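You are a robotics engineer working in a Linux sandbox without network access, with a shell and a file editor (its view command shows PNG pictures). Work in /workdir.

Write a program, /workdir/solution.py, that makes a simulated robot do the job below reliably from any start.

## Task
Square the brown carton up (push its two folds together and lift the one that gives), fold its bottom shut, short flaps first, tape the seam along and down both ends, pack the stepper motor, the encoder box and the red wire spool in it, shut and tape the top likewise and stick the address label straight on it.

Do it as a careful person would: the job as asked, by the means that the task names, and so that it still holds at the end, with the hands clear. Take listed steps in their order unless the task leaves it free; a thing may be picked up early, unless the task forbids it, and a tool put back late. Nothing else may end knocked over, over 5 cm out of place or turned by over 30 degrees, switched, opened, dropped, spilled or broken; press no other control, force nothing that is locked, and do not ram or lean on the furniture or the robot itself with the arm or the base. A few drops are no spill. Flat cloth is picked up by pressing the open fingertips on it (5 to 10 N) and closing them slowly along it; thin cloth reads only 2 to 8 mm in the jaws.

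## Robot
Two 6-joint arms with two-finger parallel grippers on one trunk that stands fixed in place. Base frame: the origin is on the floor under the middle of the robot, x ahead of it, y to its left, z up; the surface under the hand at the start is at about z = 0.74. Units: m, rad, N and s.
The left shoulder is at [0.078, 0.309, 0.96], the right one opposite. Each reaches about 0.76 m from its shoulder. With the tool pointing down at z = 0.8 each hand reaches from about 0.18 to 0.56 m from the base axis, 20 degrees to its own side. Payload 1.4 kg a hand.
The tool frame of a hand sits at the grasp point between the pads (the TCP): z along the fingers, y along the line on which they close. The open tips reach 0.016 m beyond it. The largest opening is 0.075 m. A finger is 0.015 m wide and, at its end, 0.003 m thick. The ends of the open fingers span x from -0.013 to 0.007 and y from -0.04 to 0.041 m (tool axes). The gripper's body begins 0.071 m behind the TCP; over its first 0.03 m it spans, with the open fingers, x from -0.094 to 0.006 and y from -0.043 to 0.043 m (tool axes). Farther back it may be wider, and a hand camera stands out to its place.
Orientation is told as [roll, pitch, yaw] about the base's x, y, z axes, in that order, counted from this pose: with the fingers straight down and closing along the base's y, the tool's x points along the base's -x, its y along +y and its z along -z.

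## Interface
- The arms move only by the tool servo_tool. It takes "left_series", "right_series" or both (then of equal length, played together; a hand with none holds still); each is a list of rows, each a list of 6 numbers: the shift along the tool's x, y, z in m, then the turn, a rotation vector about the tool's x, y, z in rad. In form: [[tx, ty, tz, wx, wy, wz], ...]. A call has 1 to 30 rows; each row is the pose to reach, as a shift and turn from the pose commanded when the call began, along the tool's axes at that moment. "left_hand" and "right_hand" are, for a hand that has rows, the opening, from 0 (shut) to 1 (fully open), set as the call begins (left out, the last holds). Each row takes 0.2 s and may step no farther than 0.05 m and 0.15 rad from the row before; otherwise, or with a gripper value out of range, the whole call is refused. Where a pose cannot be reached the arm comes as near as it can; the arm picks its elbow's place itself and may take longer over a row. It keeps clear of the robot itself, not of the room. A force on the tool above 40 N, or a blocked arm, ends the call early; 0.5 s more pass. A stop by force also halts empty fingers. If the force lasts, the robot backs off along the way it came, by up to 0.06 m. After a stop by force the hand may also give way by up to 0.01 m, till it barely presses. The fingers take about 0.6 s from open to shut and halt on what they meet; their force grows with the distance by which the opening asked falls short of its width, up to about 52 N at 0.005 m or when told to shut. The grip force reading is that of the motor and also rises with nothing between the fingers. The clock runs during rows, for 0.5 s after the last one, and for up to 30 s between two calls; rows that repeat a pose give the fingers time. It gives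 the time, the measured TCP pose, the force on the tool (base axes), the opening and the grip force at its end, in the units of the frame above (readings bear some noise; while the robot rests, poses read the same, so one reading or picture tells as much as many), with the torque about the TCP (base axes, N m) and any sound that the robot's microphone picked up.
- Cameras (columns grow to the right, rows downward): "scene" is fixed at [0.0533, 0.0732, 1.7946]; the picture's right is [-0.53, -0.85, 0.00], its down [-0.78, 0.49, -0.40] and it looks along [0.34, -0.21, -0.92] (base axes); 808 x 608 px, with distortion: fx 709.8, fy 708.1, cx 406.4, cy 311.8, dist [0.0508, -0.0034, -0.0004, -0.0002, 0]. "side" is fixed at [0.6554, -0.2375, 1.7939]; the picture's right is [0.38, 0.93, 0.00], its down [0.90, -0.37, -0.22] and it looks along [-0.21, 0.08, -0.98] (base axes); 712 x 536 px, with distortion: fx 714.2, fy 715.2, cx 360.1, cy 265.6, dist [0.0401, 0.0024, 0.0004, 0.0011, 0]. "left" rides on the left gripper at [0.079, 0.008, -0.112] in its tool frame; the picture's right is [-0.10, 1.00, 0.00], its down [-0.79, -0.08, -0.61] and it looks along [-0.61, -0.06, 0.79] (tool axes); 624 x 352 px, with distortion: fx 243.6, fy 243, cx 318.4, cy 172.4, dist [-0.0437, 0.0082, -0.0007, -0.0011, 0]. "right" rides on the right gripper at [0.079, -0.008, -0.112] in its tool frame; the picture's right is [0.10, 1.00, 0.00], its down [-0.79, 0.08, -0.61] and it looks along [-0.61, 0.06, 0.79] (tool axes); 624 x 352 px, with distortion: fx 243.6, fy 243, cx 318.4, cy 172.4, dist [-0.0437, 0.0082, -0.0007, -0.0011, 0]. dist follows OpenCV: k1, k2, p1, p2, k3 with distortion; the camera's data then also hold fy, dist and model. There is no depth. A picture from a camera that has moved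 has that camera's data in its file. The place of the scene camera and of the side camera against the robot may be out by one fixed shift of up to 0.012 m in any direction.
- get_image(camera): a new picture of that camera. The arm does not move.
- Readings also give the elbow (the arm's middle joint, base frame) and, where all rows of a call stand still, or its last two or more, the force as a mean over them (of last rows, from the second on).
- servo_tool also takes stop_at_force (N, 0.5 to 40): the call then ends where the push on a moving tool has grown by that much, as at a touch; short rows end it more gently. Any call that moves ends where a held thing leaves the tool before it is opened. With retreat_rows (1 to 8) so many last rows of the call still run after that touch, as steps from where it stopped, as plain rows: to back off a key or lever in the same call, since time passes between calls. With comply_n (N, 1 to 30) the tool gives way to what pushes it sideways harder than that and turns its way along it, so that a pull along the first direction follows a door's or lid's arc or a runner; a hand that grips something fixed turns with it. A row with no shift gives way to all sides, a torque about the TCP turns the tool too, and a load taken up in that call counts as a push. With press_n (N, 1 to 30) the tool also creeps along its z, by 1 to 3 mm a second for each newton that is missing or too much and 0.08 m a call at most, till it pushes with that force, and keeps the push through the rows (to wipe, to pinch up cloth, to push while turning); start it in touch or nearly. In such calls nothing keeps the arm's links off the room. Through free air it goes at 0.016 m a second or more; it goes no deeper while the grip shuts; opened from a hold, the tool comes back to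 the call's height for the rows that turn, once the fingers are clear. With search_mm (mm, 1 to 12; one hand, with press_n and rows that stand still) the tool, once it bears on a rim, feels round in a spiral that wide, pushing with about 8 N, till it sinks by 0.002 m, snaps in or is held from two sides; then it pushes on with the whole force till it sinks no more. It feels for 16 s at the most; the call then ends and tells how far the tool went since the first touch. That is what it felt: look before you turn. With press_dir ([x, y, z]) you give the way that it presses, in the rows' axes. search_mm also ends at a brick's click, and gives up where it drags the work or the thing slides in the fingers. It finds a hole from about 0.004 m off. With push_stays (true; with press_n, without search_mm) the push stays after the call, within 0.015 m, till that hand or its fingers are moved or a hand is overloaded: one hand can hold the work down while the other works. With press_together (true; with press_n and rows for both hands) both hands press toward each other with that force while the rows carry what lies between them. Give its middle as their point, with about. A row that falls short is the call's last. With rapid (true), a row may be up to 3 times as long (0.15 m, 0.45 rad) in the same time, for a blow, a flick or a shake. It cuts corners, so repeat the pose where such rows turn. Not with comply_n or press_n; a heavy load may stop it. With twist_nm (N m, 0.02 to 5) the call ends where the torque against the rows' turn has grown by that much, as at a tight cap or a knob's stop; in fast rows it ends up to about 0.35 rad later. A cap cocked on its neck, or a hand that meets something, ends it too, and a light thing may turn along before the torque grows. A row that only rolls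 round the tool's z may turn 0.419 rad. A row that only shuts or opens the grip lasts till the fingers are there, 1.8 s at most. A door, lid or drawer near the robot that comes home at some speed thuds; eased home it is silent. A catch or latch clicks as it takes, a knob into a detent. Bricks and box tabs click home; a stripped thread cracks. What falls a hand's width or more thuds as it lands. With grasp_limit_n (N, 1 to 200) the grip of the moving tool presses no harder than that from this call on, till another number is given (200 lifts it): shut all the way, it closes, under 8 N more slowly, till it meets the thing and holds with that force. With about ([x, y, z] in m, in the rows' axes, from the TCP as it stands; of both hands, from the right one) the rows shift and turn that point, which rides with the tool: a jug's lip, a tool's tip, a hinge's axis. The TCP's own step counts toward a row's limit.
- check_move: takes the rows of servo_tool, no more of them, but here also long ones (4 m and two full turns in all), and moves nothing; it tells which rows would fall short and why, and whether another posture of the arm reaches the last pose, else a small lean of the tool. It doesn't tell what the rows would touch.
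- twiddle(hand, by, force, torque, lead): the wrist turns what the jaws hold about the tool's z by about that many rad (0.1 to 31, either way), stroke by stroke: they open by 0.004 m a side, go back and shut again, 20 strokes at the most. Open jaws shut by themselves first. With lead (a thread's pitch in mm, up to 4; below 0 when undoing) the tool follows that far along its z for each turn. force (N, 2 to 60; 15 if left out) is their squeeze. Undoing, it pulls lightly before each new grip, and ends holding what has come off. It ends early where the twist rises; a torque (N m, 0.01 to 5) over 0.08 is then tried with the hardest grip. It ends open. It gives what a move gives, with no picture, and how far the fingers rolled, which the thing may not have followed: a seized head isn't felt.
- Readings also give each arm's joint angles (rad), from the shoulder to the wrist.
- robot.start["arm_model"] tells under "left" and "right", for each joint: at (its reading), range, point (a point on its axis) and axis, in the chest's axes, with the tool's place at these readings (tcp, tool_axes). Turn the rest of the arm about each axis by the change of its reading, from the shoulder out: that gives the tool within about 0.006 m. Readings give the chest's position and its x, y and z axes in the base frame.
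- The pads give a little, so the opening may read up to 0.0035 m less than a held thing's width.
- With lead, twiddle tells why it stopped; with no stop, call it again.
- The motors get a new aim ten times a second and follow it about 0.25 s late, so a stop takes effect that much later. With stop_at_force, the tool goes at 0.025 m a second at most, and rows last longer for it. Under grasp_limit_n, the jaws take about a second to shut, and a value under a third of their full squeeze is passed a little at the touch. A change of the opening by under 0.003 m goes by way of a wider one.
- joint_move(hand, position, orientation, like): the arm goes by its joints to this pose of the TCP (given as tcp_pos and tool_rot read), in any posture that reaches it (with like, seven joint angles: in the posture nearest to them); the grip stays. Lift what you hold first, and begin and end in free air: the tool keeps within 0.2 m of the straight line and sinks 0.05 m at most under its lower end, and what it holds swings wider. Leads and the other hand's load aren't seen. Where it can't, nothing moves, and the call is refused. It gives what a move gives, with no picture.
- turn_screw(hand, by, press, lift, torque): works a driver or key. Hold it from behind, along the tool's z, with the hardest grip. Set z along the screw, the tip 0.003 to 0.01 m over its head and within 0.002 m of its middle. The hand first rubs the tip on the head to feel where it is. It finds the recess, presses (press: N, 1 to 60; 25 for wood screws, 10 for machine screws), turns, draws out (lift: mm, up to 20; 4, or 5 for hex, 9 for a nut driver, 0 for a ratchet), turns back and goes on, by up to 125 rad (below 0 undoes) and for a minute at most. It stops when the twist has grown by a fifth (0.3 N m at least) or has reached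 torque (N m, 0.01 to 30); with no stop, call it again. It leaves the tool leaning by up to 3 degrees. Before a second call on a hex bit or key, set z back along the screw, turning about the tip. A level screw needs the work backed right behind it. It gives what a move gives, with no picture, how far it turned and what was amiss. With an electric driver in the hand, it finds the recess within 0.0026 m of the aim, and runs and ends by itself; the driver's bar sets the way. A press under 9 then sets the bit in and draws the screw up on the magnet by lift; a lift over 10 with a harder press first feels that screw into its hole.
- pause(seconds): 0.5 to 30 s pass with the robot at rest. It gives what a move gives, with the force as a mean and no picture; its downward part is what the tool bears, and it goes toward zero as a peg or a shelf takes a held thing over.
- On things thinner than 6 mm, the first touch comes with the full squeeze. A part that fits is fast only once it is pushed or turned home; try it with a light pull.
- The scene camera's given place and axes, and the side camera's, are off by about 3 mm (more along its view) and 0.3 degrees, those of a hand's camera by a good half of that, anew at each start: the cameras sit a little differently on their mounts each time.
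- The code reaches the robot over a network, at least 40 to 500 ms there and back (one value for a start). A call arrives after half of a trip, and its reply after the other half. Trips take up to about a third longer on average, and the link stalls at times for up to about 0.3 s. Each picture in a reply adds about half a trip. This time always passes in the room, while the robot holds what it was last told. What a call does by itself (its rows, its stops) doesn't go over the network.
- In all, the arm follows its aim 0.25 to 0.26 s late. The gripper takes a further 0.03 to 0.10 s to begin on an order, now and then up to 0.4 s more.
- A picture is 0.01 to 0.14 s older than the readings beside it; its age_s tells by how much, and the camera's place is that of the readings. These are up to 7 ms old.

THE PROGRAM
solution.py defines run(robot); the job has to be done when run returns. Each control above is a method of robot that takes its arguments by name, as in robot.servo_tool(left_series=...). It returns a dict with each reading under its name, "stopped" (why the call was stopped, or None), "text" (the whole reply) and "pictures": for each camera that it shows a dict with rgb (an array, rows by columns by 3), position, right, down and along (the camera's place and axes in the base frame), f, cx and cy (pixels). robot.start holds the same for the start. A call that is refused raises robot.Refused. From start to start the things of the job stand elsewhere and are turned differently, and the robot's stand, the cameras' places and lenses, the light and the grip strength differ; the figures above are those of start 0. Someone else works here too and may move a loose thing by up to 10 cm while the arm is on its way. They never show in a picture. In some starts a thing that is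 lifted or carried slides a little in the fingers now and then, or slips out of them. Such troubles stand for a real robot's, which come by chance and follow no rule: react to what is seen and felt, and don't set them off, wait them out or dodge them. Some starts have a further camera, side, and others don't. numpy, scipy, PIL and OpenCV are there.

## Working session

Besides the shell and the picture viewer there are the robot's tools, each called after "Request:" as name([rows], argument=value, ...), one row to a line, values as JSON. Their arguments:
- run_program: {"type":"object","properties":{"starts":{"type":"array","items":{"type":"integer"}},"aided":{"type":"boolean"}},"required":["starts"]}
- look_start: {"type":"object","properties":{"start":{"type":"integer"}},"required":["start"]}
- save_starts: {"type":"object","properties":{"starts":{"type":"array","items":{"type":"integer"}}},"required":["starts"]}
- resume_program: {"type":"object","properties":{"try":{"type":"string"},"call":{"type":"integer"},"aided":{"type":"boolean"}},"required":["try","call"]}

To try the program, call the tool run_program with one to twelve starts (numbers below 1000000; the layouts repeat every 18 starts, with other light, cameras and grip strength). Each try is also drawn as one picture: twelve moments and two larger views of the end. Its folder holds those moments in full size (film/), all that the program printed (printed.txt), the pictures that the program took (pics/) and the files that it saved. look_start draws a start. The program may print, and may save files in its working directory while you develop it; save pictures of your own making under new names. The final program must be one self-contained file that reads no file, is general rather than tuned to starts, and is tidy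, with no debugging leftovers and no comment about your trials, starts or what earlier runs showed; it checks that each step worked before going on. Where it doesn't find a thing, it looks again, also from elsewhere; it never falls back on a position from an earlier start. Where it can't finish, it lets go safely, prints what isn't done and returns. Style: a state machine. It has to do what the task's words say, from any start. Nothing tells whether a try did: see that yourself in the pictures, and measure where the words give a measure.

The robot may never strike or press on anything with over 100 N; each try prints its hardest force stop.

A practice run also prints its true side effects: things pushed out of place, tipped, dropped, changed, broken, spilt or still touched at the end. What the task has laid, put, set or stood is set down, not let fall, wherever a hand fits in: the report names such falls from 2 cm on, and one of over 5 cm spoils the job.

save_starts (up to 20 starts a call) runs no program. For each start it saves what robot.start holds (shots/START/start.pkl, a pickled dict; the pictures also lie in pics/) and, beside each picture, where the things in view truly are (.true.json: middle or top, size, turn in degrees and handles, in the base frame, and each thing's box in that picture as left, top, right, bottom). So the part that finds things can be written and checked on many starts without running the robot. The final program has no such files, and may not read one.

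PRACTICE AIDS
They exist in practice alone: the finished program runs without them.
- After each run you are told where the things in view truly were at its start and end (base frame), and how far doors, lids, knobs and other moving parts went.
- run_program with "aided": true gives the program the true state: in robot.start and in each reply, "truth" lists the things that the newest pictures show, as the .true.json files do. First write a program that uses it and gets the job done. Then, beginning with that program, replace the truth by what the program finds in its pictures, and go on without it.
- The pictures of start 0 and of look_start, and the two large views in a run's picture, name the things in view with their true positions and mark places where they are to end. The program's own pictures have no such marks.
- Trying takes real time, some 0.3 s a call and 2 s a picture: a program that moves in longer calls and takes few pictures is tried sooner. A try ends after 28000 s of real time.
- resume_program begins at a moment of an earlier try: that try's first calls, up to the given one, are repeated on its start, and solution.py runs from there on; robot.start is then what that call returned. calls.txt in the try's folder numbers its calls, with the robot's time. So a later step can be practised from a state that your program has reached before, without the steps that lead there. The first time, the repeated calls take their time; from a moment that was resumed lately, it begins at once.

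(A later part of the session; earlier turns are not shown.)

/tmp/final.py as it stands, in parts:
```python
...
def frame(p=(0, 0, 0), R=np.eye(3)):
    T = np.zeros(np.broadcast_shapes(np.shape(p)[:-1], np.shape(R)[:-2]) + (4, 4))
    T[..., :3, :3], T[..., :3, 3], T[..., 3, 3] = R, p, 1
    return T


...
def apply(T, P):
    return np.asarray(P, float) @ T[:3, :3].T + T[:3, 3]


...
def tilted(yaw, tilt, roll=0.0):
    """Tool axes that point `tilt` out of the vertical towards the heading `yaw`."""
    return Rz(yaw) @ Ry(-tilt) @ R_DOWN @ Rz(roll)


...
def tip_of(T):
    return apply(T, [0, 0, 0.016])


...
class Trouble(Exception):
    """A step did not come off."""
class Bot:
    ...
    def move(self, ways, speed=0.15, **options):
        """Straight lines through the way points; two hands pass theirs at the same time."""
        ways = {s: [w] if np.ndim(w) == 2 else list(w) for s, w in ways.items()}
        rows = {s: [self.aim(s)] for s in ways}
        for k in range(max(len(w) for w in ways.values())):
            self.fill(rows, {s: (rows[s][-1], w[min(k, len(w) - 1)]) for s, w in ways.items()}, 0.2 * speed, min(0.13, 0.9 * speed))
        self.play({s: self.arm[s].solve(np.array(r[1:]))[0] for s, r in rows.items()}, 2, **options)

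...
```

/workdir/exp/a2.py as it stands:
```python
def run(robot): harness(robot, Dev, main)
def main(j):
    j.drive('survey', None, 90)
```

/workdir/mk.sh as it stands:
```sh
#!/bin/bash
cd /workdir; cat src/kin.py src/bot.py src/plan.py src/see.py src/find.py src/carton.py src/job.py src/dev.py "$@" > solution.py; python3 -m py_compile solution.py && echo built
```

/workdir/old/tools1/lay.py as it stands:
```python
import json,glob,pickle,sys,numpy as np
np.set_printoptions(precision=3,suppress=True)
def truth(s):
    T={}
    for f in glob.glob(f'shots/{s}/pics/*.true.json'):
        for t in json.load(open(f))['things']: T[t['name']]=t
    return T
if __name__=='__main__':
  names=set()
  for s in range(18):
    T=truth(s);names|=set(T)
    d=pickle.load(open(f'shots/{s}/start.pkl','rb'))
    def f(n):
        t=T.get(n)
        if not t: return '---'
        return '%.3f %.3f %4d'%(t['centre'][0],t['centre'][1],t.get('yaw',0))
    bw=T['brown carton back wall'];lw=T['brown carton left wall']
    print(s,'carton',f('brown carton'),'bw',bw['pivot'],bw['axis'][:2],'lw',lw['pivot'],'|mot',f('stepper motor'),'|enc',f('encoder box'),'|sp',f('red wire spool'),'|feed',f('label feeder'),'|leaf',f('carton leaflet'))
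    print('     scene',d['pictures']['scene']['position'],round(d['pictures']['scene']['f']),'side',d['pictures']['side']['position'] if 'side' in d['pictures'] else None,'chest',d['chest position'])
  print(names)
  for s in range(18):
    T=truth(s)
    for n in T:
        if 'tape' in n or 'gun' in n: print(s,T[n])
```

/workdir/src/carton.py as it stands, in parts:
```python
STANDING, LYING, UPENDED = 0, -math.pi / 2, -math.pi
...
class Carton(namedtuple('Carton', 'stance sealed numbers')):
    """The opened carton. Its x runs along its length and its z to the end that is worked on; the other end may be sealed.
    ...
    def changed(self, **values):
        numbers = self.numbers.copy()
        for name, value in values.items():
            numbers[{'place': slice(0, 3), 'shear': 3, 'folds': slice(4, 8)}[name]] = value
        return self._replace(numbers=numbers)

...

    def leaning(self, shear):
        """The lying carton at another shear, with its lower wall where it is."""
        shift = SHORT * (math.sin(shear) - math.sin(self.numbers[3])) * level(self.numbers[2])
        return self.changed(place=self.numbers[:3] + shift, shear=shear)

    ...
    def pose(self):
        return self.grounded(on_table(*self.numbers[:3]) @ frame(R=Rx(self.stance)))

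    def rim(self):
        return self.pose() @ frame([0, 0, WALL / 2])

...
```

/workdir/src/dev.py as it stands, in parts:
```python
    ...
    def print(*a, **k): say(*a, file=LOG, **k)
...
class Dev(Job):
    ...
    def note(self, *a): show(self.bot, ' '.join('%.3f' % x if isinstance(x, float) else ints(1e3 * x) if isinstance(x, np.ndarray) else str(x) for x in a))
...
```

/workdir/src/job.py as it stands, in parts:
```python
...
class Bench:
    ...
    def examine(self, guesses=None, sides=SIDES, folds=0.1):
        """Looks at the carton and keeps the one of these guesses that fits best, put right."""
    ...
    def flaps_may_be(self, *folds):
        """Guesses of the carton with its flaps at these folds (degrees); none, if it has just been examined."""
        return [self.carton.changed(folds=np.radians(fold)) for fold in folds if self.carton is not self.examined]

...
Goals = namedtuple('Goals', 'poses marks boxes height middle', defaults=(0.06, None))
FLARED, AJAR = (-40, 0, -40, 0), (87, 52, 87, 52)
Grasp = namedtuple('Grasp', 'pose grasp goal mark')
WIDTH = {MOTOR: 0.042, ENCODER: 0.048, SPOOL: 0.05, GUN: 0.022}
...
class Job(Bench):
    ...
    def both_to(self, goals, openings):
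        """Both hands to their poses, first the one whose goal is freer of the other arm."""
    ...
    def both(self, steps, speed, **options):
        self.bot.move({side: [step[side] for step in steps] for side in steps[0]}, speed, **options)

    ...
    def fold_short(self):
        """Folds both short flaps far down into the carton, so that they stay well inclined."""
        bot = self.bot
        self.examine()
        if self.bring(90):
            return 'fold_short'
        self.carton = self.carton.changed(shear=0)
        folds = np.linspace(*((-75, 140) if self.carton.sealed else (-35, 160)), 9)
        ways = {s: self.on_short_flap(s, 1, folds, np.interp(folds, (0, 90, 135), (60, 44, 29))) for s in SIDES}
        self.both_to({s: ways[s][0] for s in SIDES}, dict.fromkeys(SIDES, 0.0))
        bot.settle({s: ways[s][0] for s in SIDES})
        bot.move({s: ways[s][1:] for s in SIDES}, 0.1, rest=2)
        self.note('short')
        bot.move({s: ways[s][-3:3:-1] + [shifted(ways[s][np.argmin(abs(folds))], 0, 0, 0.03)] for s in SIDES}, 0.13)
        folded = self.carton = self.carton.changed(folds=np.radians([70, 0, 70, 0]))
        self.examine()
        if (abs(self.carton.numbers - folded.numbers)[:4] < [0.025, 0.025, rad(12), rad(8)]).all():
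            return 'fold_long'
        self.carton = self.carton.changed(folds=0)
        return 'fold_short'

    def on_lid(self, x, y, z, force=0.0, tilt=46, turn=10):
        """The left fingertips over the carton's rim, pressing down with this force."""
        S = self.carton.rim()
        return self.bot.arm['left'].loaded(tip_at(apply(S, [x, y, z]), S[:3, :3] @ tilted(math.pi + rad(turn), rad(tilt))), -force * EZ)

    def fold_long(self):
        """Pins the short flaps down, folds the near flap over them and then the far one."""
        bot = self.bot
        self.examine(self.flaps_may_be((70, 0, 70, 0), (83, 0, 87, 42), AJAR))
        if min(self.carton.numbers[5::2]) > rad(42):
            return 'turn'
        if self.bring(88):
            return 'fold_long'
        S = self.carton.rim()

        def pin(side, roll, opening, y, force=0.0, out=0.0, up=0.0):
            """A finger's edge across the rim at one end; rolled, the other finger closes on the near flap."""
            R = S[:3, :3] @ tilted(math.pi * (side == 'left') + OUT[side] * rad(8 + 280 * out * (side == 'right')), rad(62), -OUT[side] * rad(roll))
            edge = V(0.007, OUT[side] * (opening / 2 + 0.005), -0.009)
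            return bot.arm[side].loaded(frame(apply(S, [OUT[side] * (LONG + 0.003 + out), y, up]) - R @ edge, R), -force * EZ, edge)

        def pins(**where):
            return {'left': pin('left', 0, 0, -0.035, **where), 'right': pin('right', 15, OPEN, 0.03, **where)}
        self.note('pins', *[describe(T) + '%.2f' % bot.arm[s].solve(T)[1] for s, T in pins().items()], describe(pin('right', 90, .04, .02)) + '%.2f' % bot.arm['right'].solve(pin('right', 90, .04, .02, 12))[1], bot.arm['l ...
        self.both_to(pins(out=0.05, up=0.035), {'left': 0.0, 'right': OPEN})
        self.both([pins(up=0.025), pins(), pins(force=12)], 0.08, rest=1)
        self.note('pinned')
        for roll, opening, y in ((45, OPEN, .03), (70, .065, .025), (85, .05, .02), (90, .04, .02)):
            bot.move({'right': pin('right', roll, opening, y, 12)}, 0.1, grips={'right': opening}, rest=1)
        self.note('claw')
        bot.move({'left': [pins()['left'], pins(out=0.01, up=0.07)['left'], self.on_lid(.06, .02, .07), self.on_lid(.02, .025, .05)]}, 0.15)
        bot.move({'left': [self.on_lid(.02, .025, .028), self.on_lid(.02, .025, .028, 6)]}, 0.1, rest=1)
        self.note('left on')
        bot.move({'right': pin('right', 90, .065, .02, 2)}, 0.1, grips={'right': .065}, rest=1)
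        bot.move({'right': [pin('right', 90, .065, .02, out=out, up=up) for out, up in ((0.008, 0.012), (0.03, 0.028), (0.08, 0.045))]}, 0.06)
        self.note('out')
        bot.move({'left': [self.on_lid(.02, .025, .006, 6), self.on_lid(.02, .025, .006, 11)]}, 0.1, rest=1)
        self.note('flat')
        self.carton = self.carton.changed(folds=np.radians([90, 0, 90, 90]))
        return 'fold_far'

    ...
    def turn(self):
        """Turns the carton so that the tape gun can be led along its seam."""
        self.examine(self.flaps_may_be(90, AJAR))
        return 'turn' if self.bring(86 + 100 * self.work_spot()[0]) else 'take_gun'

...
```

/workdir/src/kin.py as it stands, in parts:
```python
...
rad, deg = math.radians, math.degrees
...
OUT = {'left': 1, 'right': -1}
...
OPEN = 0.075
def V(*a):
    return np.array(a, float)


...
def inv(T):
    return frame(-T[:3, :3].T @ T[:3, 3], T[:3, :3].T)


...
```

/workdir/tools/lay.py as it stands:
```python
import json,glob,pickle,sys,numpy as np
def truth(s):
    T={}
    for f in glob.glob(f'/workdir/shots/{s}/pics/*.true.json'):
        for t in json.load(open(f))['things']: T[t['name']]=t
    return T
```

```bash
cd /workdir; cp src/job.py old/job_052.py; python3 - <<'E'
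import re
s=open('src/job.py').read()
def rep(a,b,n=1):
    global s
    assert s.count(a)==n,(a,s.count(a)); s=s.replace(a,b)
rep("FLARED, AJAR = (-40, 0, -40, 0), (87, 52, 87, 52)\n",
    "# How the flaps spring back (degrees) after each step of the folding.\nFLARED, SHORT_IN, NEAR_IN, AJAR = (-40, 0, -40, 0), (70, 0, 70, 0), (83, 0, 87, 42), (87, 52, 87, 52)\n")
rep("folded = self.carton = self.carton.changed(folds=np.radians([70, 0, 70, 0]))","folded = self.carton = self.carton.changed(folds=np.radians(SHORT_IN))")
rep("self.examine(self.flaps_may_be((70, 0, 70, 0), (83, 0, 87, 42), AJAR))\n        if min(self.carton.numbers[5::2]) > rad(42):",
    "self.examine(self.flaps_may_be(SHORT_IN, NEAR_IN, AJAR))\n        if self.carton.folded():")
rep("""        S = self.carton.rim()

        def pin(""","""        # An empty carton slides away a little while the near flap is first bent.
        S, grip_y = self.carton.rim(), 0.025 if self.carton.sealed or self.carton.numbers[7] > rad(20) else 0.016

        def pin(""")
rep("""        self.both_to(pins(out=0.05, up=0.035), {'left': 0.0, 'right': OPEN})
        self.both([pins(up=0.025), pins(), pins(force=12)], 0.08, rest=1)
        self.note('pinned')
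""","""        self.both_to(pins(out=0.07, up=0.04), {'left': 0.0, 'right': OPEN})
        self.both([pins(out=0.04, up=0.033), pins(up=0.025), pins(), pins(force=12)], 0.08, rest=1)
        self.note('pinned', *[(bot.pose(side) - T)[:3, 3] for side, T in pins().items()])
        if any((bot.pose(side) - T)[2, 3] < -0.022 for side, T in pins().items()):
            raise Trouble('a finger has missed the rim')
""")
rep("self.on_lid(.06, .02, .07), self.on_lid(.02, .025, .05)]}, 0.15)","self.on_lid(.06, .02, .07), self.on_lid(.02, grip_y, .05)]}, 0.15)")
rep("[self.on_lid(.02, .025, .028), self.on_lid(.02, .025, .028, 6)]","[self.on_lid(.02, grip_y, .028), self.on_lid(.02, grip_y, .028, 6)]")
rep("""        bot.move({'left': [self.on_lid(.02, .025, .006, 6), self.on_lid(.02, .025, .006, 11)]}, 0.1, rest=1)
        self.note('flat')
""","""        bot.move({'left': [self.on_lid(.02, grip_y, .006, 6), self.on_lid(.02, grip_y, .006, 11)]}, 0.1, rest=1)
        self.note('flat', apply(inv(S), tip_of(bot.pose('left'))))
        if abs(apply(inv(S), tip_of(bot.pose('left')))[2] - 0.005) > 0.014:
            raise Trouble('the near flap has not come down')
""")
rep("""        self.examine(self.flaps_may_be(90, AJAR))
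        return""","""        self.examine(self.flaps_may_be(90, AJAR, NEAR_IN, SHORT_IN))
        if not self.carton.folded():
            return 'fold_long'
        return""")
open('src/job.py','w').write(s)
s=open('src/carton.py').read()
rep("""    def leaning(self, shear):""",'''    def folded(self):
        """Whether both long flaps have been folded down, even if they have sprung back part of the way."""
        return min(self.numbers[5::2]) > rad(38)

    def leaning(self, shear):''')
open('src/carton.py','w').write(s)
E
grep -h -A1 " flat |l" runs/05[012]_start*/log.txt | head -0
python3 - <<'E'
exec(open('/workdir/tools/base.py').read())
import re
# left tip height in the program's own rim frame at 'flat', and long-flap fits in turn
out=[];fits=[]
for d in sorted(glob.glob('/workdir/runs/05[012]_start*')):
    L=open(d+'/log.txt').read().split('\n'); st=''
    for l in L:
        m=re.match(r'== #\d+ t=\d+ (\w+)',l)
        if m: st=m[1]
        m=re.match(r'#(\d+) flat \|l (-?\d+),(-?\d+),(\d+)',l)
        if m:
            z=int(m[4])/1e3; c=Carton(STANDING,z<.88,np.r_[.4,-.15,1.57,0,np.zeros(4)]); out.append(round((z-c.rim()[2,3])*1e3))
        m=re.match(r'#\d+ fit carton share (\S+) err \S+ \[(.*?)\]',l)
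        if m and st=='turn' and 'start126' not in d:
            f=[int(x) for x in m[2].split()]; fits.append((min(f[2],f[4]),float(m[1])))
print(sorted(out)); print(sorted(fits)[:25], len(fits)); print(sorted(x[1] for x in fits)[:20])
E
cat tools/all.sh; cat tools/brief.py | head -20
```

```text
[-46, -45, -27, -1, 0, 0, 0, 0, 0, 0, 0, 0, 1, 1, 1, 1, 1, 1, 1, 1, 1, 1, 2, 2, 2, 2, 2, 2, 2, 2, 2, 2, 2, 2, 3, 3, 3, 3, 3, 3, 3, 3, 3, 3, 3, 3, 3, 3, 3, 3, 3, 4, 4, 4, 4, 4, 4, 4, 4, 4, 4, 4, 4, 5, 5, 5, 5, 5, 5, 5, 6, 7, 8, 17, 18, 18, 21]
[(43, 0.35), (46, 0.78), (50, 0.82), (50, 0.87), (50, 0.89), (50, 0.89), (50, 0.89), (50, 0.92), (50, 0.96), (50, 0.97), (50, 0.97), (50, 0.99), (51, 0.76), (51, 0.85), (51, 0.86), (51, 0.86), (51, 0.86), (51, 0.86), (51, 0.88), (51, 0.88), (51, 0.88), (51, 0.88), (51, 0.89), (51, 0.9), (51, 0.9)] 146
[0.35, 0.44, 0.76, 0.76, 0.77, 0.78, 0.78, 0.78, 0.8, 0.81, 0.82, 0.82, 0.84, 0.85, 0.85, 0.85, 0.86, 0.86, 0.86, 0.86]
#!/bin/bash
cd /workdir; a=${@:-$(seq 0 17)}; echo $a | tr ' ' '\n' | xargs -P2 -I{} sh -c "python3 tools/sim.py {} > /tmp/sim{}.txt 2>&1"
for n in $a; do grep -v "^tap\|^real\|File \"\|Traceback" /tmp/sim$n.txt | sed 's/== #.*//' | tr '\n' ' ' | sed 's/--- start//; s/take //g; s/red wire //g; s/stepper //g; s/ box//g; s/  */ /g' | cut -c1-${W:-300}; echo; done | grep .
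import sys,re
for line in sys.stdin:
    parts=[p.strip() for p in line.split(';')]; head=parts[0].split()[0] if parts[0] else ''
    out=[]
    for p in parts:
        m=re.match(r'(?:\d+ )?(left|right) (motor|encoder|spool|tape gun) .* (\S+)$',p)
        if m: out.append(m[1][0]+m[2][0].upper()+m[3]); continue
        if re.search(r'[a-z]: |CLAMP|Error|Not done|label \(|lay \(|TROUBLE',p): out.append(p[:110]); continue
        if p.startswith('carry') and min(map(float,re.findall(r'\) (\S+)',p)))<.3: out.append(p)
    print(head,'c%d'%sum(p.startswith('carry') for p in parts),' '.join(out))
```

```bash
cd /workdir; sed -i "s/tip_of(bot.pose('left')))\[2\] - 0.005) > 0.014:/tip_of(bot.pose('left')))[2] - 0.002) > 0.011:/" src/job.py; python3 - <<'E'
exec(open('/workdir/tools/base.py').read())
import re
def nominal(side,roll,opening):
    R=tilted(math.pi*(side=='left')+OUT[side]*rad(8),rad(62),-OUT[side]*rad(roll)); edge=V(.007,OUT[side]*(opening/2+.005),-.009)
    return tip_of(frame(-R@edge,R))[2]
nl,nr=nominal('left',0,0),nominal('right',15,OPEN); print(nl,nr)
a=[];b=[]
for d in sorted(glob.glob('/workdir/runs/05[012]_start*')):
    for l in open(d+'/log.txt'):
        m=re.match(r'#(\d+) pinned \|l \S+,(\d+) .*\|r \S+,(\d+) ',l)
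        if m:
            zl,zr=int(m[2])/1e3,int(m[3])/1e3; c=Carton(STANDING,zl<.86,np.r_[.4,-.15,1.57,0,np.zeros(4)]).rim()[2,3]
            a.append(round((zl-c-nl)*1e3)); b.append(round((zr-c-nr)*1e3))
print(sorted(a)); print(sorted(b))
E
./mk.sh exp/a2.py; time (W=4000 tools/all.sh 0 4 8 12 17 1 | tee /tmp/all.txt | python3 tools/brief.py); grep -o "pins [^;]*" /tmp/all.txt
```

```text
-0.005556155919634783 0.003945499359289107
[-17, -13, -11, -10, -10, -9, -9, -9, -9, -8, -8, -8, -8, -7, -7, -7, -7, -7, -7, -7, -7, -7, -7, -7, -7, -7, -7, -6, -6, -6, -6, -6, -6, -6, -5, -5, -5, -5, -5, -5, -5, -5, -5, -5, -5, -5, -5, -5, -5, -5, -5, -4, -4, -4, -4, -4, -4, -4, -3, -3, -3, -3, -3, -3, -3, -3, -3, -3, -2, -2, -2, 0, 7, 8, 8, 10, 10]
[-31, -28, -7, -7, -6, -6, -6, -6, -6, -5, -5, -5, -5, -5, -5, -5, -5, -5, -5, -4, -4, -4, -4, -4, -4, -4, -4, -4, -4, -4, -4, -4, -4, -4, -4, -4, -4, -4, -3, -3, -3, -3, -3, -3, -3, -3, -3, -3, -3, -2, -2, -2, -2, -2, -2, -2, -2, -2, -2, -2, -1, -1, -1, -1, -1, -1, -1, 0, 0, 0, 1, 1, 2, 3, 5, 5, 7]
built
0 c1 lS0.74 lE0.74 fold_long: a finger has missed the rim pins (-81 62 0)0.78 (82 62 14)0.44 (82 62 89)0.46 0.93 fold_long: a finger has missed the rim pins (-81 62 0)0.78 (82 62 14)0.44 (82 62 89)0.46 0.93 fold_long: a finger has missed the rim pins (-81 62 0)0.78 (82 62 14)0.44 (82 62 89)0.46 0.93 fold_long: a finger has missed the rim pins (-81 62 0)0.78 (82 62 14)0.44 (82 62 89)0.46 0.93 fold_long: a finger has missed the rim pins (-81 62 0)0.78 (82 62 14)0.44 (82 62 89)0.46 0.93 fold_long: a finger has missed the rim pins (-81 62 0)0.78 (82 62 14)0.44 (82 62 89)0.46 0.93 fold_long: a finger has missed the rim pins (-81 62 0)0.78 (82 62 14)0.44 (82 62 89)0.46 0.93 fold_long: a finger has missed the rim TOO MUCH TROUBLE
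4 c1 lS0.74 lE0.74 fold_long: a finger has missed the rim pins (-82 61 0)0.78 (81 61 14)0.44 (81 62 89)0.46 0.93 fold_long: a finger has missed the rim pins (-82 61 0)0.78 (81 61 14)0.44 (81 62 89)0.46 0.93 fold_long: a finger has missed the rim pins (-82 61 0)0.78 (81 61 14)0.44 (81 62 89)0.46 0.93 fold_long: a finger has missed the rim pins (-82 61 0)0.78 (81 61 14)0.44 (81 62 89)0.46 0.93 fold_long: a finger has missed the rim pins (-82 61 0)0.78 (81 61 14)0.44 (81 62 89)0.46 0.93 fold_long: a finger has missed the rim pins (-82 61 0)0.78 (81 61 14)0.44 (81 62 89)0.46 0.93 fold_long: a finger has missed the rim pins (-82 61 0)0.78 (81 61 14)0.44 (81 62 89)0.46 0.93 fold_long: a finger has missed the rim TOO MUCH TROUBLE
8 c1 lM0.74 fold_long: a finger has missed the rim pins (-82 61 0)0.76 (82 62 14)0.44 (81 62 89)0.42 0.87 fold_long: a finger has missed the rim pins (-82 61 0)0.76 (82 62 14)0.44 (81 62 89)0.42 0.87 fold_long: a finger has missed the rim pins (-82 61 0)0.76 (82 62 14)0.44 (81 62 89)0.42 0.87 fold_long: a finger has missed the rim pins (-82 61 0)0.76 (82 62 14)0.44 (81 62 89)0.42 0.87 fold_long: a finger has missed the rim pins (-82 61 0)0.76 (82 62 14)0.44 (81 62 89)0.42 0.87 fold_long: a finger has missed the rim pins (-82 61 0)0.76 (82 62 14)0.44 (81 62 89)0.42 0.87 fold_long: a finger has missed the rim pins (-82 61 0)0.76 (82 62 14)0.44 (81 62 89)0.42 0.87 fold_long: a finger has missed the rim TOO MUCH TROUBLE
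12 c1 lS0.74 fold_long: a finger has missed the rim pins (-82 62 0)0.78 (82 62 15)0.44 (82 61 89)0.46 0.93 fold_long: a finger has missed the rim pins (-82 62 0)0.78 (82 62 15)0.44 (82 61 89)0.46 0.93 fold_long: a finger has missed the rim pins (-82 62 0)0.78 (82 62 15)0.44 (82 61 89)0.46 0.93 fold_long: a finger has missed the rim pins (-82 62 0)0.78 (82 62 15)0.44 (82 61 89)0.46 0.93 fold_long: a finger has missed the rim pins (-82 62 0)0.78 (82 62 15)0.44 (82 61 89)0.46 0.93 fold_long: a finger has missed the rim pins (-82 62 0)0.78 (82 62 15)0.44 (82 61 89)0.46 0.93 fold_long: a finger has missed the rim pins (-82 62 0)0.78 (82 62 15)0.44 (82 61 89)0.46 0.93 fold_long: a finger has missed the rim TOO MUCH TROUBLE
17 c1 lS0.74 lM0.74 lE0.74 fold_long: a finger has missed the rim pins (-82 61 0)0.78 (81 62 14)0.44 (82 62 90)0.46 0.93 fold_long: a finger has missed the rim pins (-82 61 0)0.78 (81 62 14)0.44 (82 62 90)0.46 0.93 fold_long: a finger has missed the rim pins (-82 61 0)0.78 (81 62 14)0.44 (82 62 90)0.46 0.93 fold_long: a finger has missed the rim pins (-82 61 0)0.78 (81 62 14)0.44 (82 62 90)0.46 0.93 fold_long: a finger has missed the rim pins (-82 61 0)0.78 (81 62 14)0.44 (82 62 90)0.46 0.93 fold_long: a finger has missed the rim pins (-82 61 0)0.78 (81 62 14)0.44 (82 62 90)0.46 0.93 fold_long: a finger has missed the rim pins (-82 61 0)0.78 (81 62 14)0.44 (82 62 90)0.46 0.93 fold_long: a finger has missed the rim TOO MUCH TROUBLE
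1 c1 lS0.74 lE0.74 fold_long: a finger has missed the rim pins (-82 61 0)0.81 (82 62 15)0.39 (82 61 89)0.51 1.02 fold_long: a finger has missed the rim pins (-82 61 0)0.81 (82 62 15)0.39 (82 61 89)0.51 1.02 fold_long: a finger has missed the rim pins (-82 61 0)0.81 (82 62 15)0.39 (82 61 89)0.51 1.02 fold_long: a finger has missed the rim pins (-82 61 0)0.81 (82 62 15)0.39 (82 61 89)0.51 1.02 fold_long: a finger has missed the rim pins (-82 61 0)0.81 (82 62 15)0.39 (82 61 89)0.51 1.02 fold_long: a finger has missed the rim pins (-82 61 0)0.81 (82 62 15)0.39 (82 61 89)0.51 1.02 fold_long: a finger has missed the rim pins (-82 61 0)0.81 (82 62 15)0.39 (82 61 89)0.51 1.02 fold_long: a finger has missed the rim TOO MUCH TROUBLE
pins (-81 62 0)0.78 (82 62 14)0.44 (82 62 89)0.46 0.93
pins (-81 62 0)0.78 (82 62 14)0.44 (82 62 89)0.46 0.93
pins (-81 62 0)0.78 (82 62 14)0.44 (82 62 89)0.46 0.93
pins (-81 62 0)0.78 (82 62 14)0.44 (82 62 89)0.46 0.93
pins (-81 62 0)0.78 (82 62 14)0.44 (82 62 89)0.46 0.93
pins (-81 62 0)0.78 (82 62 14)0.44 (82 62 89)0.46 0.93
pins (-81 62 0)0.78 (82 62 14)0.44 (82 62 89)0.46 0.93
pins (-81 62 0)0.78 (82 62 14)0.44 (82 62 89)0.46 0.93
pins (-82 61 0)0.78 (81 61 14)0.44 (81 62 89)0.46 0.93
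pins (-82 61 0)0.78 (81 61 14)0.44 (81 62 89)0.46 0.93
pins (-82 61 0)0.78 (81 61 14)0.44 (81 62 89)0.46 0.93
pins (-82 61 0)0.78 (81 61 14)0.44 (81 62 89)0.46 0.93
pins (-82 61 0)0.78 (81 61 14)0.44 (81 62 89)0.46 0.93
pins (-82 61 0)0.78 (81 61 14)0.44 (81 62 89)0.46 0.93
pins (-82 61 0)0.78 (81 61 14)0.44 (81 62 89)0.46 0.93
pins (-82 61 0)0.78 (81 61 14)0.44 (81 62 89)0.46 0.93
pins (-82 61 0)0.76 (82 62 14)0.44 (81 62 89)0.42 0.87
pins (-82 61 0)0.76 (82 62 14)0.44 (81 62 89)0.42 0.87
pins (-82 61 0)0.76 (82 62 14)0.44 (81 62 89)0.42 0.87
pins (-82 61 0)0.76 (82 62 14)0.44 (81 62 89)0.42 0.87
pins (-82 61 0)0.76 (82 62 14)0.44 (81 62 89)0.42 0.87
pins (-82 61 0)0.76 (82 62 14)0.44 (81 62 89)0.42 0.87
pins (-82 61 0)0.76 (82 62 14)0.44 (81 62 89)0.42 0.87
pins (-82 61 0)0.76 (82 62 14)0.44 (81 62 89)0.42 0.87
pins (-82 62 0)0.78 (82 62 15)0.44 (82 61 89)0.46 0.93
pins (-82 62 0)0.78 (82 62 15)0.44 (82 61 89)0.46 0.93
pins (-82 62 0)0.78 (82 62 15)0.44 (82 61 89)0.46 0.93
pins (-82 62 0)0.78 (82 62 15)0.44 (82 61 89)0.46 0.93
pins (-82 62 0)0.78 (82 62 15)0.44 (82 61 89)0.46 0.93
pins (-82 62 0)0.78 (82 62 15)0.44 (82 61 89)0.46 0.93
pins (-82 62 0)0.78 (82 62 15)0.44 (82 61 89)0.46 0.93
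pins (-82 62 0)0.78 (82 62 15)0.44 (82 61 89)0.46 0.93
pins (-82 61 0)0.78 (81 62 14)0.44 (82 62 90)0.46 0.93
pins (-82 61 0)0.78 (81 62 14)0.44 (82 62 90)0.46 0.93
pins (-82 61 0)0.78 (81 62 14)0.44 (82 62 90)0.46 0.93
pins (-82 61 0)0.78 (81 62 14)0.44 (82 62 90)0.46 0.93
pins (-82 61 0)0.78 (81 62 14)0.44 (82 62 90)0.46 0.93
pins (-82 61 0)0.78 (81 62 14)0.44 (82 62 90)0.46 0.93
pins (-82 61 0)0.78 (81 62 14)0.44 (82 62 90)0.46 0.93
pins (-82 61 0)0.78 (81 62 14)0.44 (82 62 90)0.46 0.93
pins (-82 61 0)0.81 (82 62 15)0.39 (82 61 89)0.51 1.02
pins (-82 61 0)0.81 (82 62 15)0.39 (82 61 89)0.51 1.02
pins (-82 61 0)0.81 (82 62 15)0.39 (82 61 89)0.51 1.02
pins (-82 61 0)0.81 (82 62 15)0.39 (82 61 89)0.51 1.02
pins (-82 61 0)0.81 (82 62 15)0.39 (82 61 89)0.51 1.02
pins (-82 61 0)0.81 (82 62 15)0.39 (82 61 89)0.51 1.02
pins (-82 61 0)0.81 (82 62 15)0.39 (82 61 89)0.51 1.02
pins (-82 61 0)0.81 (82 62 15)0.39 (82 61 89)0.51 1.02
real	2m8.880s
user	4m5.411s
sys	0m6.555s
```

```bash
cd /workdir; grep -n "replace\|lie flat\|slipped" tools/sim.py | cut -c1-260; cat final.py; cat exp/a2.py
```

```text
3:for _m in ('the fingertips have','the carton has slipped','the near flap is not', 'the flaps do not','the %s was not gr','the %s could not be set'): _s=_s.replace("raise Trouble('"+_m,"str('"+_m)
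"""Builds the tidy program from src/."""
import ast, re, sys
HEAD = '''"""Erects a carton, tapes its bottom, packs three items, tapes its top and labels it, with two soft arms.

The parts, in order: geometry and kinematics; the robot's interface; planning round obstacles; the cameras; finding the things;
the carton's model; and the job itself, which is a state machine (class Job):

    survey > make_room > align > raise_fold > square_up > stand_up
    > fold_short > fold_long > fold_far > turn > take_gun > tape > return_gun > check_seam      (the bottom)
    > stand_up > flare > pack
    > fold_short > fold_long > fold_far > turn > take_gun > tape > return_gun > check_seam      (the top)
    > take_label > stick_label > press_label > check_label > tidy

Units are m, rad, N and s, unless degrees are named. A pose is a 4 x 4 matrix in the base frame; a place is x, y and yaw on the table.
"""
'''
parts = [open('/workdir/src/%s.py' % f).read() for f in ('kin', 'bot', 'plan', 'see', 'find', 'carton', 'job')]
text = ''.join(parts).replace('''
    def trace(self, name, fit):
        pass
''', '')
lines = [l for l in text.split('\n') if not re.match(r'\s*self\.(note|roller_note|label_note|trace)\(', l) and '# DEV' not in l]
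text = HEAD + '\n'.join(lines).rstrip('\n') + '\n\n\ndef run(robot):\n    Job(robot).work()\n'
tree = ast.parse(text)
used = {n.id for n in ast.walk(tree) if isinstance(n, ast.Name) and isinstance(n.ctx, ast.Load)} | {n.attr for n in ast.walk(tree) if isinstance(n, ast.Attribute) and isinstance(n.ctx, ast.Load)} | {n.value for n in ast.walk(tree) if isinstance(n, ast.Constant) and isinstance(n.value, str)}
for node in ast.walk(tree):
    if isinstance(node, (ast.FunctionDef, ast.ClassDef)) and node.name not in used and node.name not in ('run', '__init__'): print('unused def', node.name)
    if isinstance(node, ast.Attribute) and isinstance(node.ctx, ast.Store) and node.attr not in used: print('unused attr', node.attr)
    if isinstance(node, ast.FunctionDef):
        loads = {n.id for n in ast.walk(node) if isinstance(n, ast.Name) and isinstance(n.ctx, ast.Load)}
        for name in {n.id for n in ast.walk(node) if isinstance(n, ast.Name) and isinstance(n.ctx, ast.Store)} | {a.arg for a in node.args.args}:
            if name not in loads and name not in ('_', 'self'): print('unused local', node.name, name)
for node in tree.body:
    if isinstance(node, ast.Assign):
        for n in ast.walk(node):
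            if isinstance(n, ast.Name) and isinstance(n.ctx, ast.Store) and n.id not in used: print('unused global', n.id)
    if isinstance(node, (ast.Import, ast.ImportFrom)):
        for a in node.names:
            if (a.asname or a.name) not in used: print('unused import', a.name)
import builtins
defined = set(dir(builtins)) | {n.id for n in ast.walk(tree) if isinstance(n, ast.Name) and isinstance(n.ctx, ast.Store)} | {n.name for n in ast.walk(tree) if isinstance(n, (ast.FunctionDef, ast.ClassDef, ast.ExceptHandler))} | {n.arg for n in ast.walk(tree) if isinstance(n, ast.arg)} | {a.asname or a.name for n in ast.walk(tree) if isinstance(n, (ast.Import, ast.ImportFrom)) for a in n.names}
print('undefined', {n.id for n in ast.walk(tree) if isinstance(n, ast.Name)} - defined)
open(sys.argv[1] if len(sys.argv) > 1 else '/workdir/solution.py', 'w').write(text)
print(len(text.split('\n')), 'lines, longest', max(map(len, text.split('\n'))), 'over 150:', sum(len(l) > 150 for l in text.split('\n')))
def run(robot): harness(robot, Dev, main)
def main(j):
    j.drive('survey', None, 90)
```

```bash
cd /workdir; sed -i "3s/for _m in (/for _m in ('a finger has missed','the near flap has not',/" tools/sim.py; time (W=4000 tools/all.sh 0 4 8 12 17 1 | tee /tmp/all.txt | python3 tools/brief.py)
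```

```text
0 c5 lS0.74 lE0.74 rM0.55 rE0.58 rS0.61 label (-6 70 89) (180 70 89) 0.59 lay (-51 52 89) 1.00 1.00
4 c5 lS0.74 lE0.74 rM0.74 lE0.56 lS0.74 rS0.61 label (20 75 89) (180 75 89) 0.60 lay (-51 57 89) 1.00 1.00 rT0.95
8 c5 lM0.74 rM0.79 lE0.39 lS0.74 rS0.61 label (-22 75 89) (180 75 89) 0.60 lay (-48 57 89) 1.00 1.00 rT0.95
12 c6 lS0.74 rM0.38 rM0.77 rE0.39 rS0.61 label (-15 75 -89) (144 75 -89) 0.41 lay (-95 61 -101) 0.74 -0.40
17 c5 lS0.74 lM0.74 lE0.74 rM0.79 lE0.56 rS0.61 label (-22 70 -89) (168 70 -89) 0.55 lay (-65 53 -94) 1.00 0.89
1 c5 lS0.74 lE0.74 rM0.75 lE0.47 rS0.44 label (10 65 89) (-156 65 89) 0.43 lay (-27 49 98) 0.59 0.24
real	5m30.747s
user	10m28.031s
sys	0m16.645s
```

```bash
cd /workdir; python3 final.py; cp solution.py old/final_053.py; grep -n "open(\|pickle\|truth\|import " solution.py | head -20
```

```text
undefined set()
2189 lines, longest 167 over 150: 13
14:import copy
15:import math
16:import re
17:from contextlib import suppress
18:from collections import Counter, namedtuple
19:from functools import lru_cache
20:import numpy as np
21:import cv2
22:from scipy.spatial.distance import cdist
23:from scipy.spatial.transform import Rotation
```

Request:
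run_program(starts=[200,201,202,203,204,205,206,207,208,209,210,211])

```text
start 200: the program ran to its end; ended at 1127 s after 500 calls; force stops 0; side effects: none; picture: runs/053_start200/film.png
truly, at the start (base frame, m): brown carton middle [0.335, -0.204, 0.742], turned -84.0 degrees; stepper motor middle [0.481, 0.156, 0.77], turned -58.0 degrees; brown carton inside top [0.296, -0.208, 0.823], turned -84.0 degrees; encoder box middle [0.371, 0.098, 0.762], turned -42.0 degrees; red wire spool middle [0.31, -0.034, 0.759], turned -121.0 degrees; address label middle [0.55, 0.029, 0.815], turned -95.0 degrees; brown carton left wall middle [0.332, -0.174, 0.748], turned to 2.0 degrees (shut 90.0, open 0.0); brown carton left bottom flap middle [0.25, -0.183, 0.748], turned to 0.0 degrees (shut 90.0, open 0.0); brown carton front bottom flap middle [0.249, -0.213, 0.742], turned to 0.0 degrees (shut 90.0, open 0.0); brown carton left top flap middle [0.414, -0.165, 0.748], turned to 0.0 degrees (shut 90.0, open 0.0); brown carton front top flap middle [0.421, -0.194, 0.742], turned to 0.0 degrees (shut 90.0, open 0.0); brown carton back wall middle [0.353, -0.363, 0.751], turned to 178.0 degrees (shut 90.0, open 0.0); brown carton back bottom flap middle [0.267, -0.372, 0.751], turned to 0.0 degrees (shut 90.0, open 0.0); brown carton back top flap middle [0.439, -0.353, 0.751], turned to 0.0 degrees (shut 90.0, open 0.0); brown carton right wall middle [0.356, -0.393, 0.745], turned to 2.0 degrees (shut 90.0, open 0.0); brown carton right bottom flap middle [0.274, -0.402, 0.745], turned to -0.0 degrees (shut 90.0, open 0.0)
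truly, at the end (base frame, m): brown carton middle [0.541, -0.194, 0.787], turned -113.0 degrees; stepper motor middle [0.495, -0.101, 0.777], turned -33.0 degrees; brown carton inside top [0.466, -0.163, 0.748], turned -113.0 degrees; encoder box middle [0.456, -0.23, 0.77], turned 89.0 degrees; red wire spool middle [0.467, -0.16, 0.764], turned -68.0 degrees; address label middle [0.55, 0.029, 0.815], turned -95.0 degrees; brown carton right top flap middle [0.418, -0.275, 0.869], turned to -11.1 degrees (shut 90.0, open 0.0); red tape gun middle [0.457, -0.569, 0.769], turned 15.0 degrees; brown carton right wall middle [0.421, -0.268, 0.787], turned to 88.2 degrees (shut 90.0, open 0.0); brown carton back top flap middle [0.392, -0.137, 0.874], turned to 5.1 degrees (shut 90.0, open 0.0); brown carton front top flap middle [0.539, -0.193, 0.874], turned to 3.7 degrees (shut 90.0, open 0.0); brown carton back wall middle [0.389, -0.135, 0.787], turned to 91.8 degrees (shut 90.0, open 0.0)
truly, parts that move: brown carton left wall turns from 90 (shut) to 0 (open) degrees: 2 at the start, 2 to 135 on the way, 88.2 at the end; brown carton left bottom flap turns from 90 (shut) to 0 (open) degrees: 0 at the start, 0 to 131.5 on the way, 89.7 at the end; brown carton front bottom flap turns from 90 (shut) to 0 (open) degrees: 0 at the start, 0 to 90.3 on the way, 90 at the end; brown carton left top flap turns from 90 (shut) to 0 (open) degrees: 0 at the start, -72.4 to 3 on the way, -9.5 at the end; brown carton front top flap turns from 90 (shut) to 0 (open) degrees: 0 at the start, -4.8 to 17.1 on the way, 3.7 at the end; brown carton back wall turns from 90 (shut) to 0 (open) degrees: 178 at the start, 45 to 178 on the way, 91.8 at the end; brown carton back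 bottom flap turns from 90 (shut) to 0 (open) degrees: 0 at the start, -3.7 to 90.3 on the way, 90 at the end; brown carton back top flap turns from 90 (shut) to 0 (open) degrees: 0 at the start, 0 to 16.3 on the way, 5.1 at the end
fold_long: a finger has missed the rim
fold_long: a finger has missed the rim
fold_far: the carton is not to be made out
fold_long: a finger has missed the rim
fold_long: a finger has missed the rim
fold_long: a finger has missed the rim
fold_long: the hands have no room to take the carton
fold_long: the hands have no room to take the carton
fold_long: the hands have no room to take the carton
fold_long: the hands have no room to take the carton
fold_long: the hands have no room to take the carton
fold_long: the hands have no room to take the carton
Not done: the step "fold long", and all that follows it.

start 201: the program ran to its end; ended at 1165 s after 456 calls; force stops 0; side effects: none; picture: runs/053_start201/film.png
truly, at the start (base frame, m): brown carton middle [0.387, -0.095, 0.742], turned -64.0 degrees; stepper motor middle [0.44, 0.177, 0.77], turned -176.0 degrees; brown carton inside top [0.351, -0.113, 0.823], turned -64.0 degrees; encoder box middle [0.278, 0.196, 0.762], turned -15.0 degrees; red wire spool middle [0.344, 0.103, 0.759], turned -45.0 degrees; address label middle [0.588, 0.142, 0.815], turned -115.0 degrees; brown carton left bottom flap middle [0.299, -0.105, 0.748], turned to 0.0 degrees (shut 90.0, open 0.0); brown carton front bottom flap middle [0.309, -0.133, 0.742], turned to 0.0 degrees (shut 90.0, open 0.0); brown carton left wall middle [0.373, -0.068, 0.748], turned to 2.0 degrees (shut 90.0, open 0.0); brown carton back bottom flap middle [0.38, -0.277, 0.751], turned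 to 0.0 degrees (shut 90.0, open 0.0); brown carton left top flap middle [0.447, -0.032, 0.748], turned to 0.0 degrees (shut 90.0, open 0.0); brown carton back wall middle [0.458, -0.238, 0.751], turned to 178.0 degrees (shut 90.0, open 0.0); brown carton front top flap middle [0.464, -0.057, 0.742], turned to 0.0 degrees (shut 90.0, open 0.0); brown carton right bottom flap middle [0.397, -0.302, 0.745], turned to -0.0 degrees (shut 90.0, open 0.0); brown carton right wall middle [0.471, -0.266, 0.745], turned to 2.0 degrees (shut 90.0, open 0.0); brown carton back top flap middle [0.535, -0.2, 0.751], turned to 0.0 degrees (shut 90.0, open 0.0)
truly, at the end (base frame, m): brown carton middle [0.504, -0.114, 0.787], turned -56.0 degrees; stepper motor middle [0.39, -0.087, 0.777], turned -136.0 degrees; brown carton inside top [0.436, -0.16, 0.748], turned -56.0 degrees; encoder box middle [0.468, -0.197, 0.77], turned 149.0 degrees; red wire spool middle [0.428, -0.138, 0.765], turned 31.0 degrees; address label middle [0.449, -0.118, 0.835], turned -146.0 degrees; red tape gun middle [0.462, -0.517, 0.769], turned 20.0 degrees; brown carton back wall middle [0.369, -0.206, 0.787], turned to 90.2 degrees (shut 90.0, open 0.0); brown carton back top flap middle [0.402, -0.183, 0.833], turned to 90.0 degrees (shut 90.0, open 0.0); brown carton right top flap middle [0.476, -0.219, 0.829], turned to 90.0 degrees (shut 90.0, open 0.0); brown carton right wall middle [0.499, -0.253, 0.787], turned to 89.8 degrees (shut 90.0, open 0.0); brown carton back bottom flap middle [0.402, -0.183, 0.742], turned to 90.0 degrees (shut 90.0, open 0.0); brown carton front top flap middle [0.47, -0.137, 0.833], turned to 90.2 degrees (shut 90.0, open 0.0)
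truly, parts that move: brown carton left bottom flap turns from 90 (shut) to 0 (open) degrees: 0 at the start, 0 to 133.5 on the way, 89.7 at the end; brown carton front bottom flap turns from 90 (shut) to 0 (open) degrees: 0 at the start, 0 to 90.3 on the way, 90 at the end; brown carton left wall turns from 90 (shut) to 0 (open) degrees: 2 at the start, 2 to 135 on the way, 89.8 at the end; brown carton back bottom flap turns from 90 (shut) to 0 (open) degrees: 0 at the start, 0 to 90.3 on the way, 90 at the end; brown carton left top flap turns from 90 (shut) to 0 (open) degrees: 0 at the start, -78.5 to 118.1 on the way, 90 at the end; brown carton back wall turns from 90 (shut) to 0 (open) degrees: 178 at the start, 45 to 178 on the way, 90.2 at the end; brown carton front top flap turns from 90 (shut) to 0 (open) degrees: 0 at the start, -3.7 to 90.3 on the way, 90.2 at the end; brown carton right bottom flap turns from 90 (shut) to 0 (open) degrees: -0 at the start, -0 to 138.9 on the way, 89.7 at the end
pack: the red wire spool is no longer where it was seen

start 202: the program ran to its end; ended at 1146 s after 536 calls; force stops 0; side effects: none; picture: runs/053_start202/film.png
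truly, at the start (base frame, m): brown carton middle [0.503, -0.122, 0.742], turned -71.0 degrees; stepper motor middle [0.682, -0.048, 0.77], turned -71.0 degrees; brown carton inside top [0.466, -0.136, 0.823], turned -71.0 degrees; encoder box middle [0.506, 0.149, 0.762], turned 149.0 degrees; red wire spool middle [0.405, 0.048, 0.759], turned 105.0 degrees; address label middle [0.664, 0.167, 0.815], turned -70.0 degrees; brown carton left bottom flap middle [0.416, -0.121, 0.748], turned to 0.0 degrees (shut 90.0, open 0.0); brown carton front bottom flap middle [0.422, -0.151, 0.742], turned to 0.0 degrees (shut 90.0, open 0.0); brown carton left wall middle [0.493, -0.094, 0.748], turned to 2.0 degrees (shut 90.0, open 0.0); brown carton back bottom flap middle [0.475, -0.302, 0.751], turned to 0.0 degrees (shut 90.0, open 0.0); brown carton right bottom flap middle [0.489, -0.329, 0.745], turned to -0.0 degrees (shut 90.0, open 0.0); brown carton back wall middle [0.557, -0.273, 0.751], turned to 178.0 degrees (shut 90.0, open 0.0); brown carton left top flap middle [0.571, -0.067, 0.748], turned to 0.0 degrees (shut 90.0, open 0.0); brown carton front top flap middle [0.585, -0.094, 0.742], turned to 0.0 degrees (shut 90.0, open 0.0); brown carton right wall middle [0.567, -0.302, 0.745], turned to 2.0 degrees (shut 90.0, open 0.0); brown carton back top flap middle [0.638, -0.245, 0.751], turned to 0.0 degrees (shut 90.0, open 0.0)
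truly, at the end (base frame, m): brown carton middle [0.494, -0.111, 0.787], turned -56.0 degrees; stepper motor middle [0.389, -0.094, 0.777], turned 23.0 degrees; brown carton inside top [0.427, -0.157, 0.748], turned -56.0 degrees; encoder box middle [0.46, -0.22, 0.77], turned 134.0 degrees; red wire spool middle [0.423, -0.153, 0.764], turned -103.0 degrees; address label middle [0.444, -0.115, 0.835], turned -146.0 degrees; brown carton back wall middle [0.363, -0.208, 0.787], turned to 92.4 degrees (shut 90.0, open 0.0); brown carton back top flap middle [0.396, -0.185, 0.833], turned to 90.0 degrees (shut 90.0, open 0.0); brown carton right top flap middle [0.467, -0.219, 0.829], turned to 89.9 degrees (shut 90.0, open 0.0); red tape gun middle [0.56, -0.515, 0.769], turned 9.0 degrees; brown carton right wall middle [0.491, -0.252, 0.787], turned to 87.6 degrees (shut 90.0, open 0.0); brown carton back bottom flap middle [0.396, -0.185, 0.742], turned to 90.0 degrees (shut 90.0, open 0.0); brown carton front top flap middle [0.461, -0.134, 0.833], turned to 90.2 degrees (shut 90.0, open 0.0); brown carton left top flap middle [0.39, -0.099, 0.829], turned to 89.9 degrees (shut 90.0, open 0.0)
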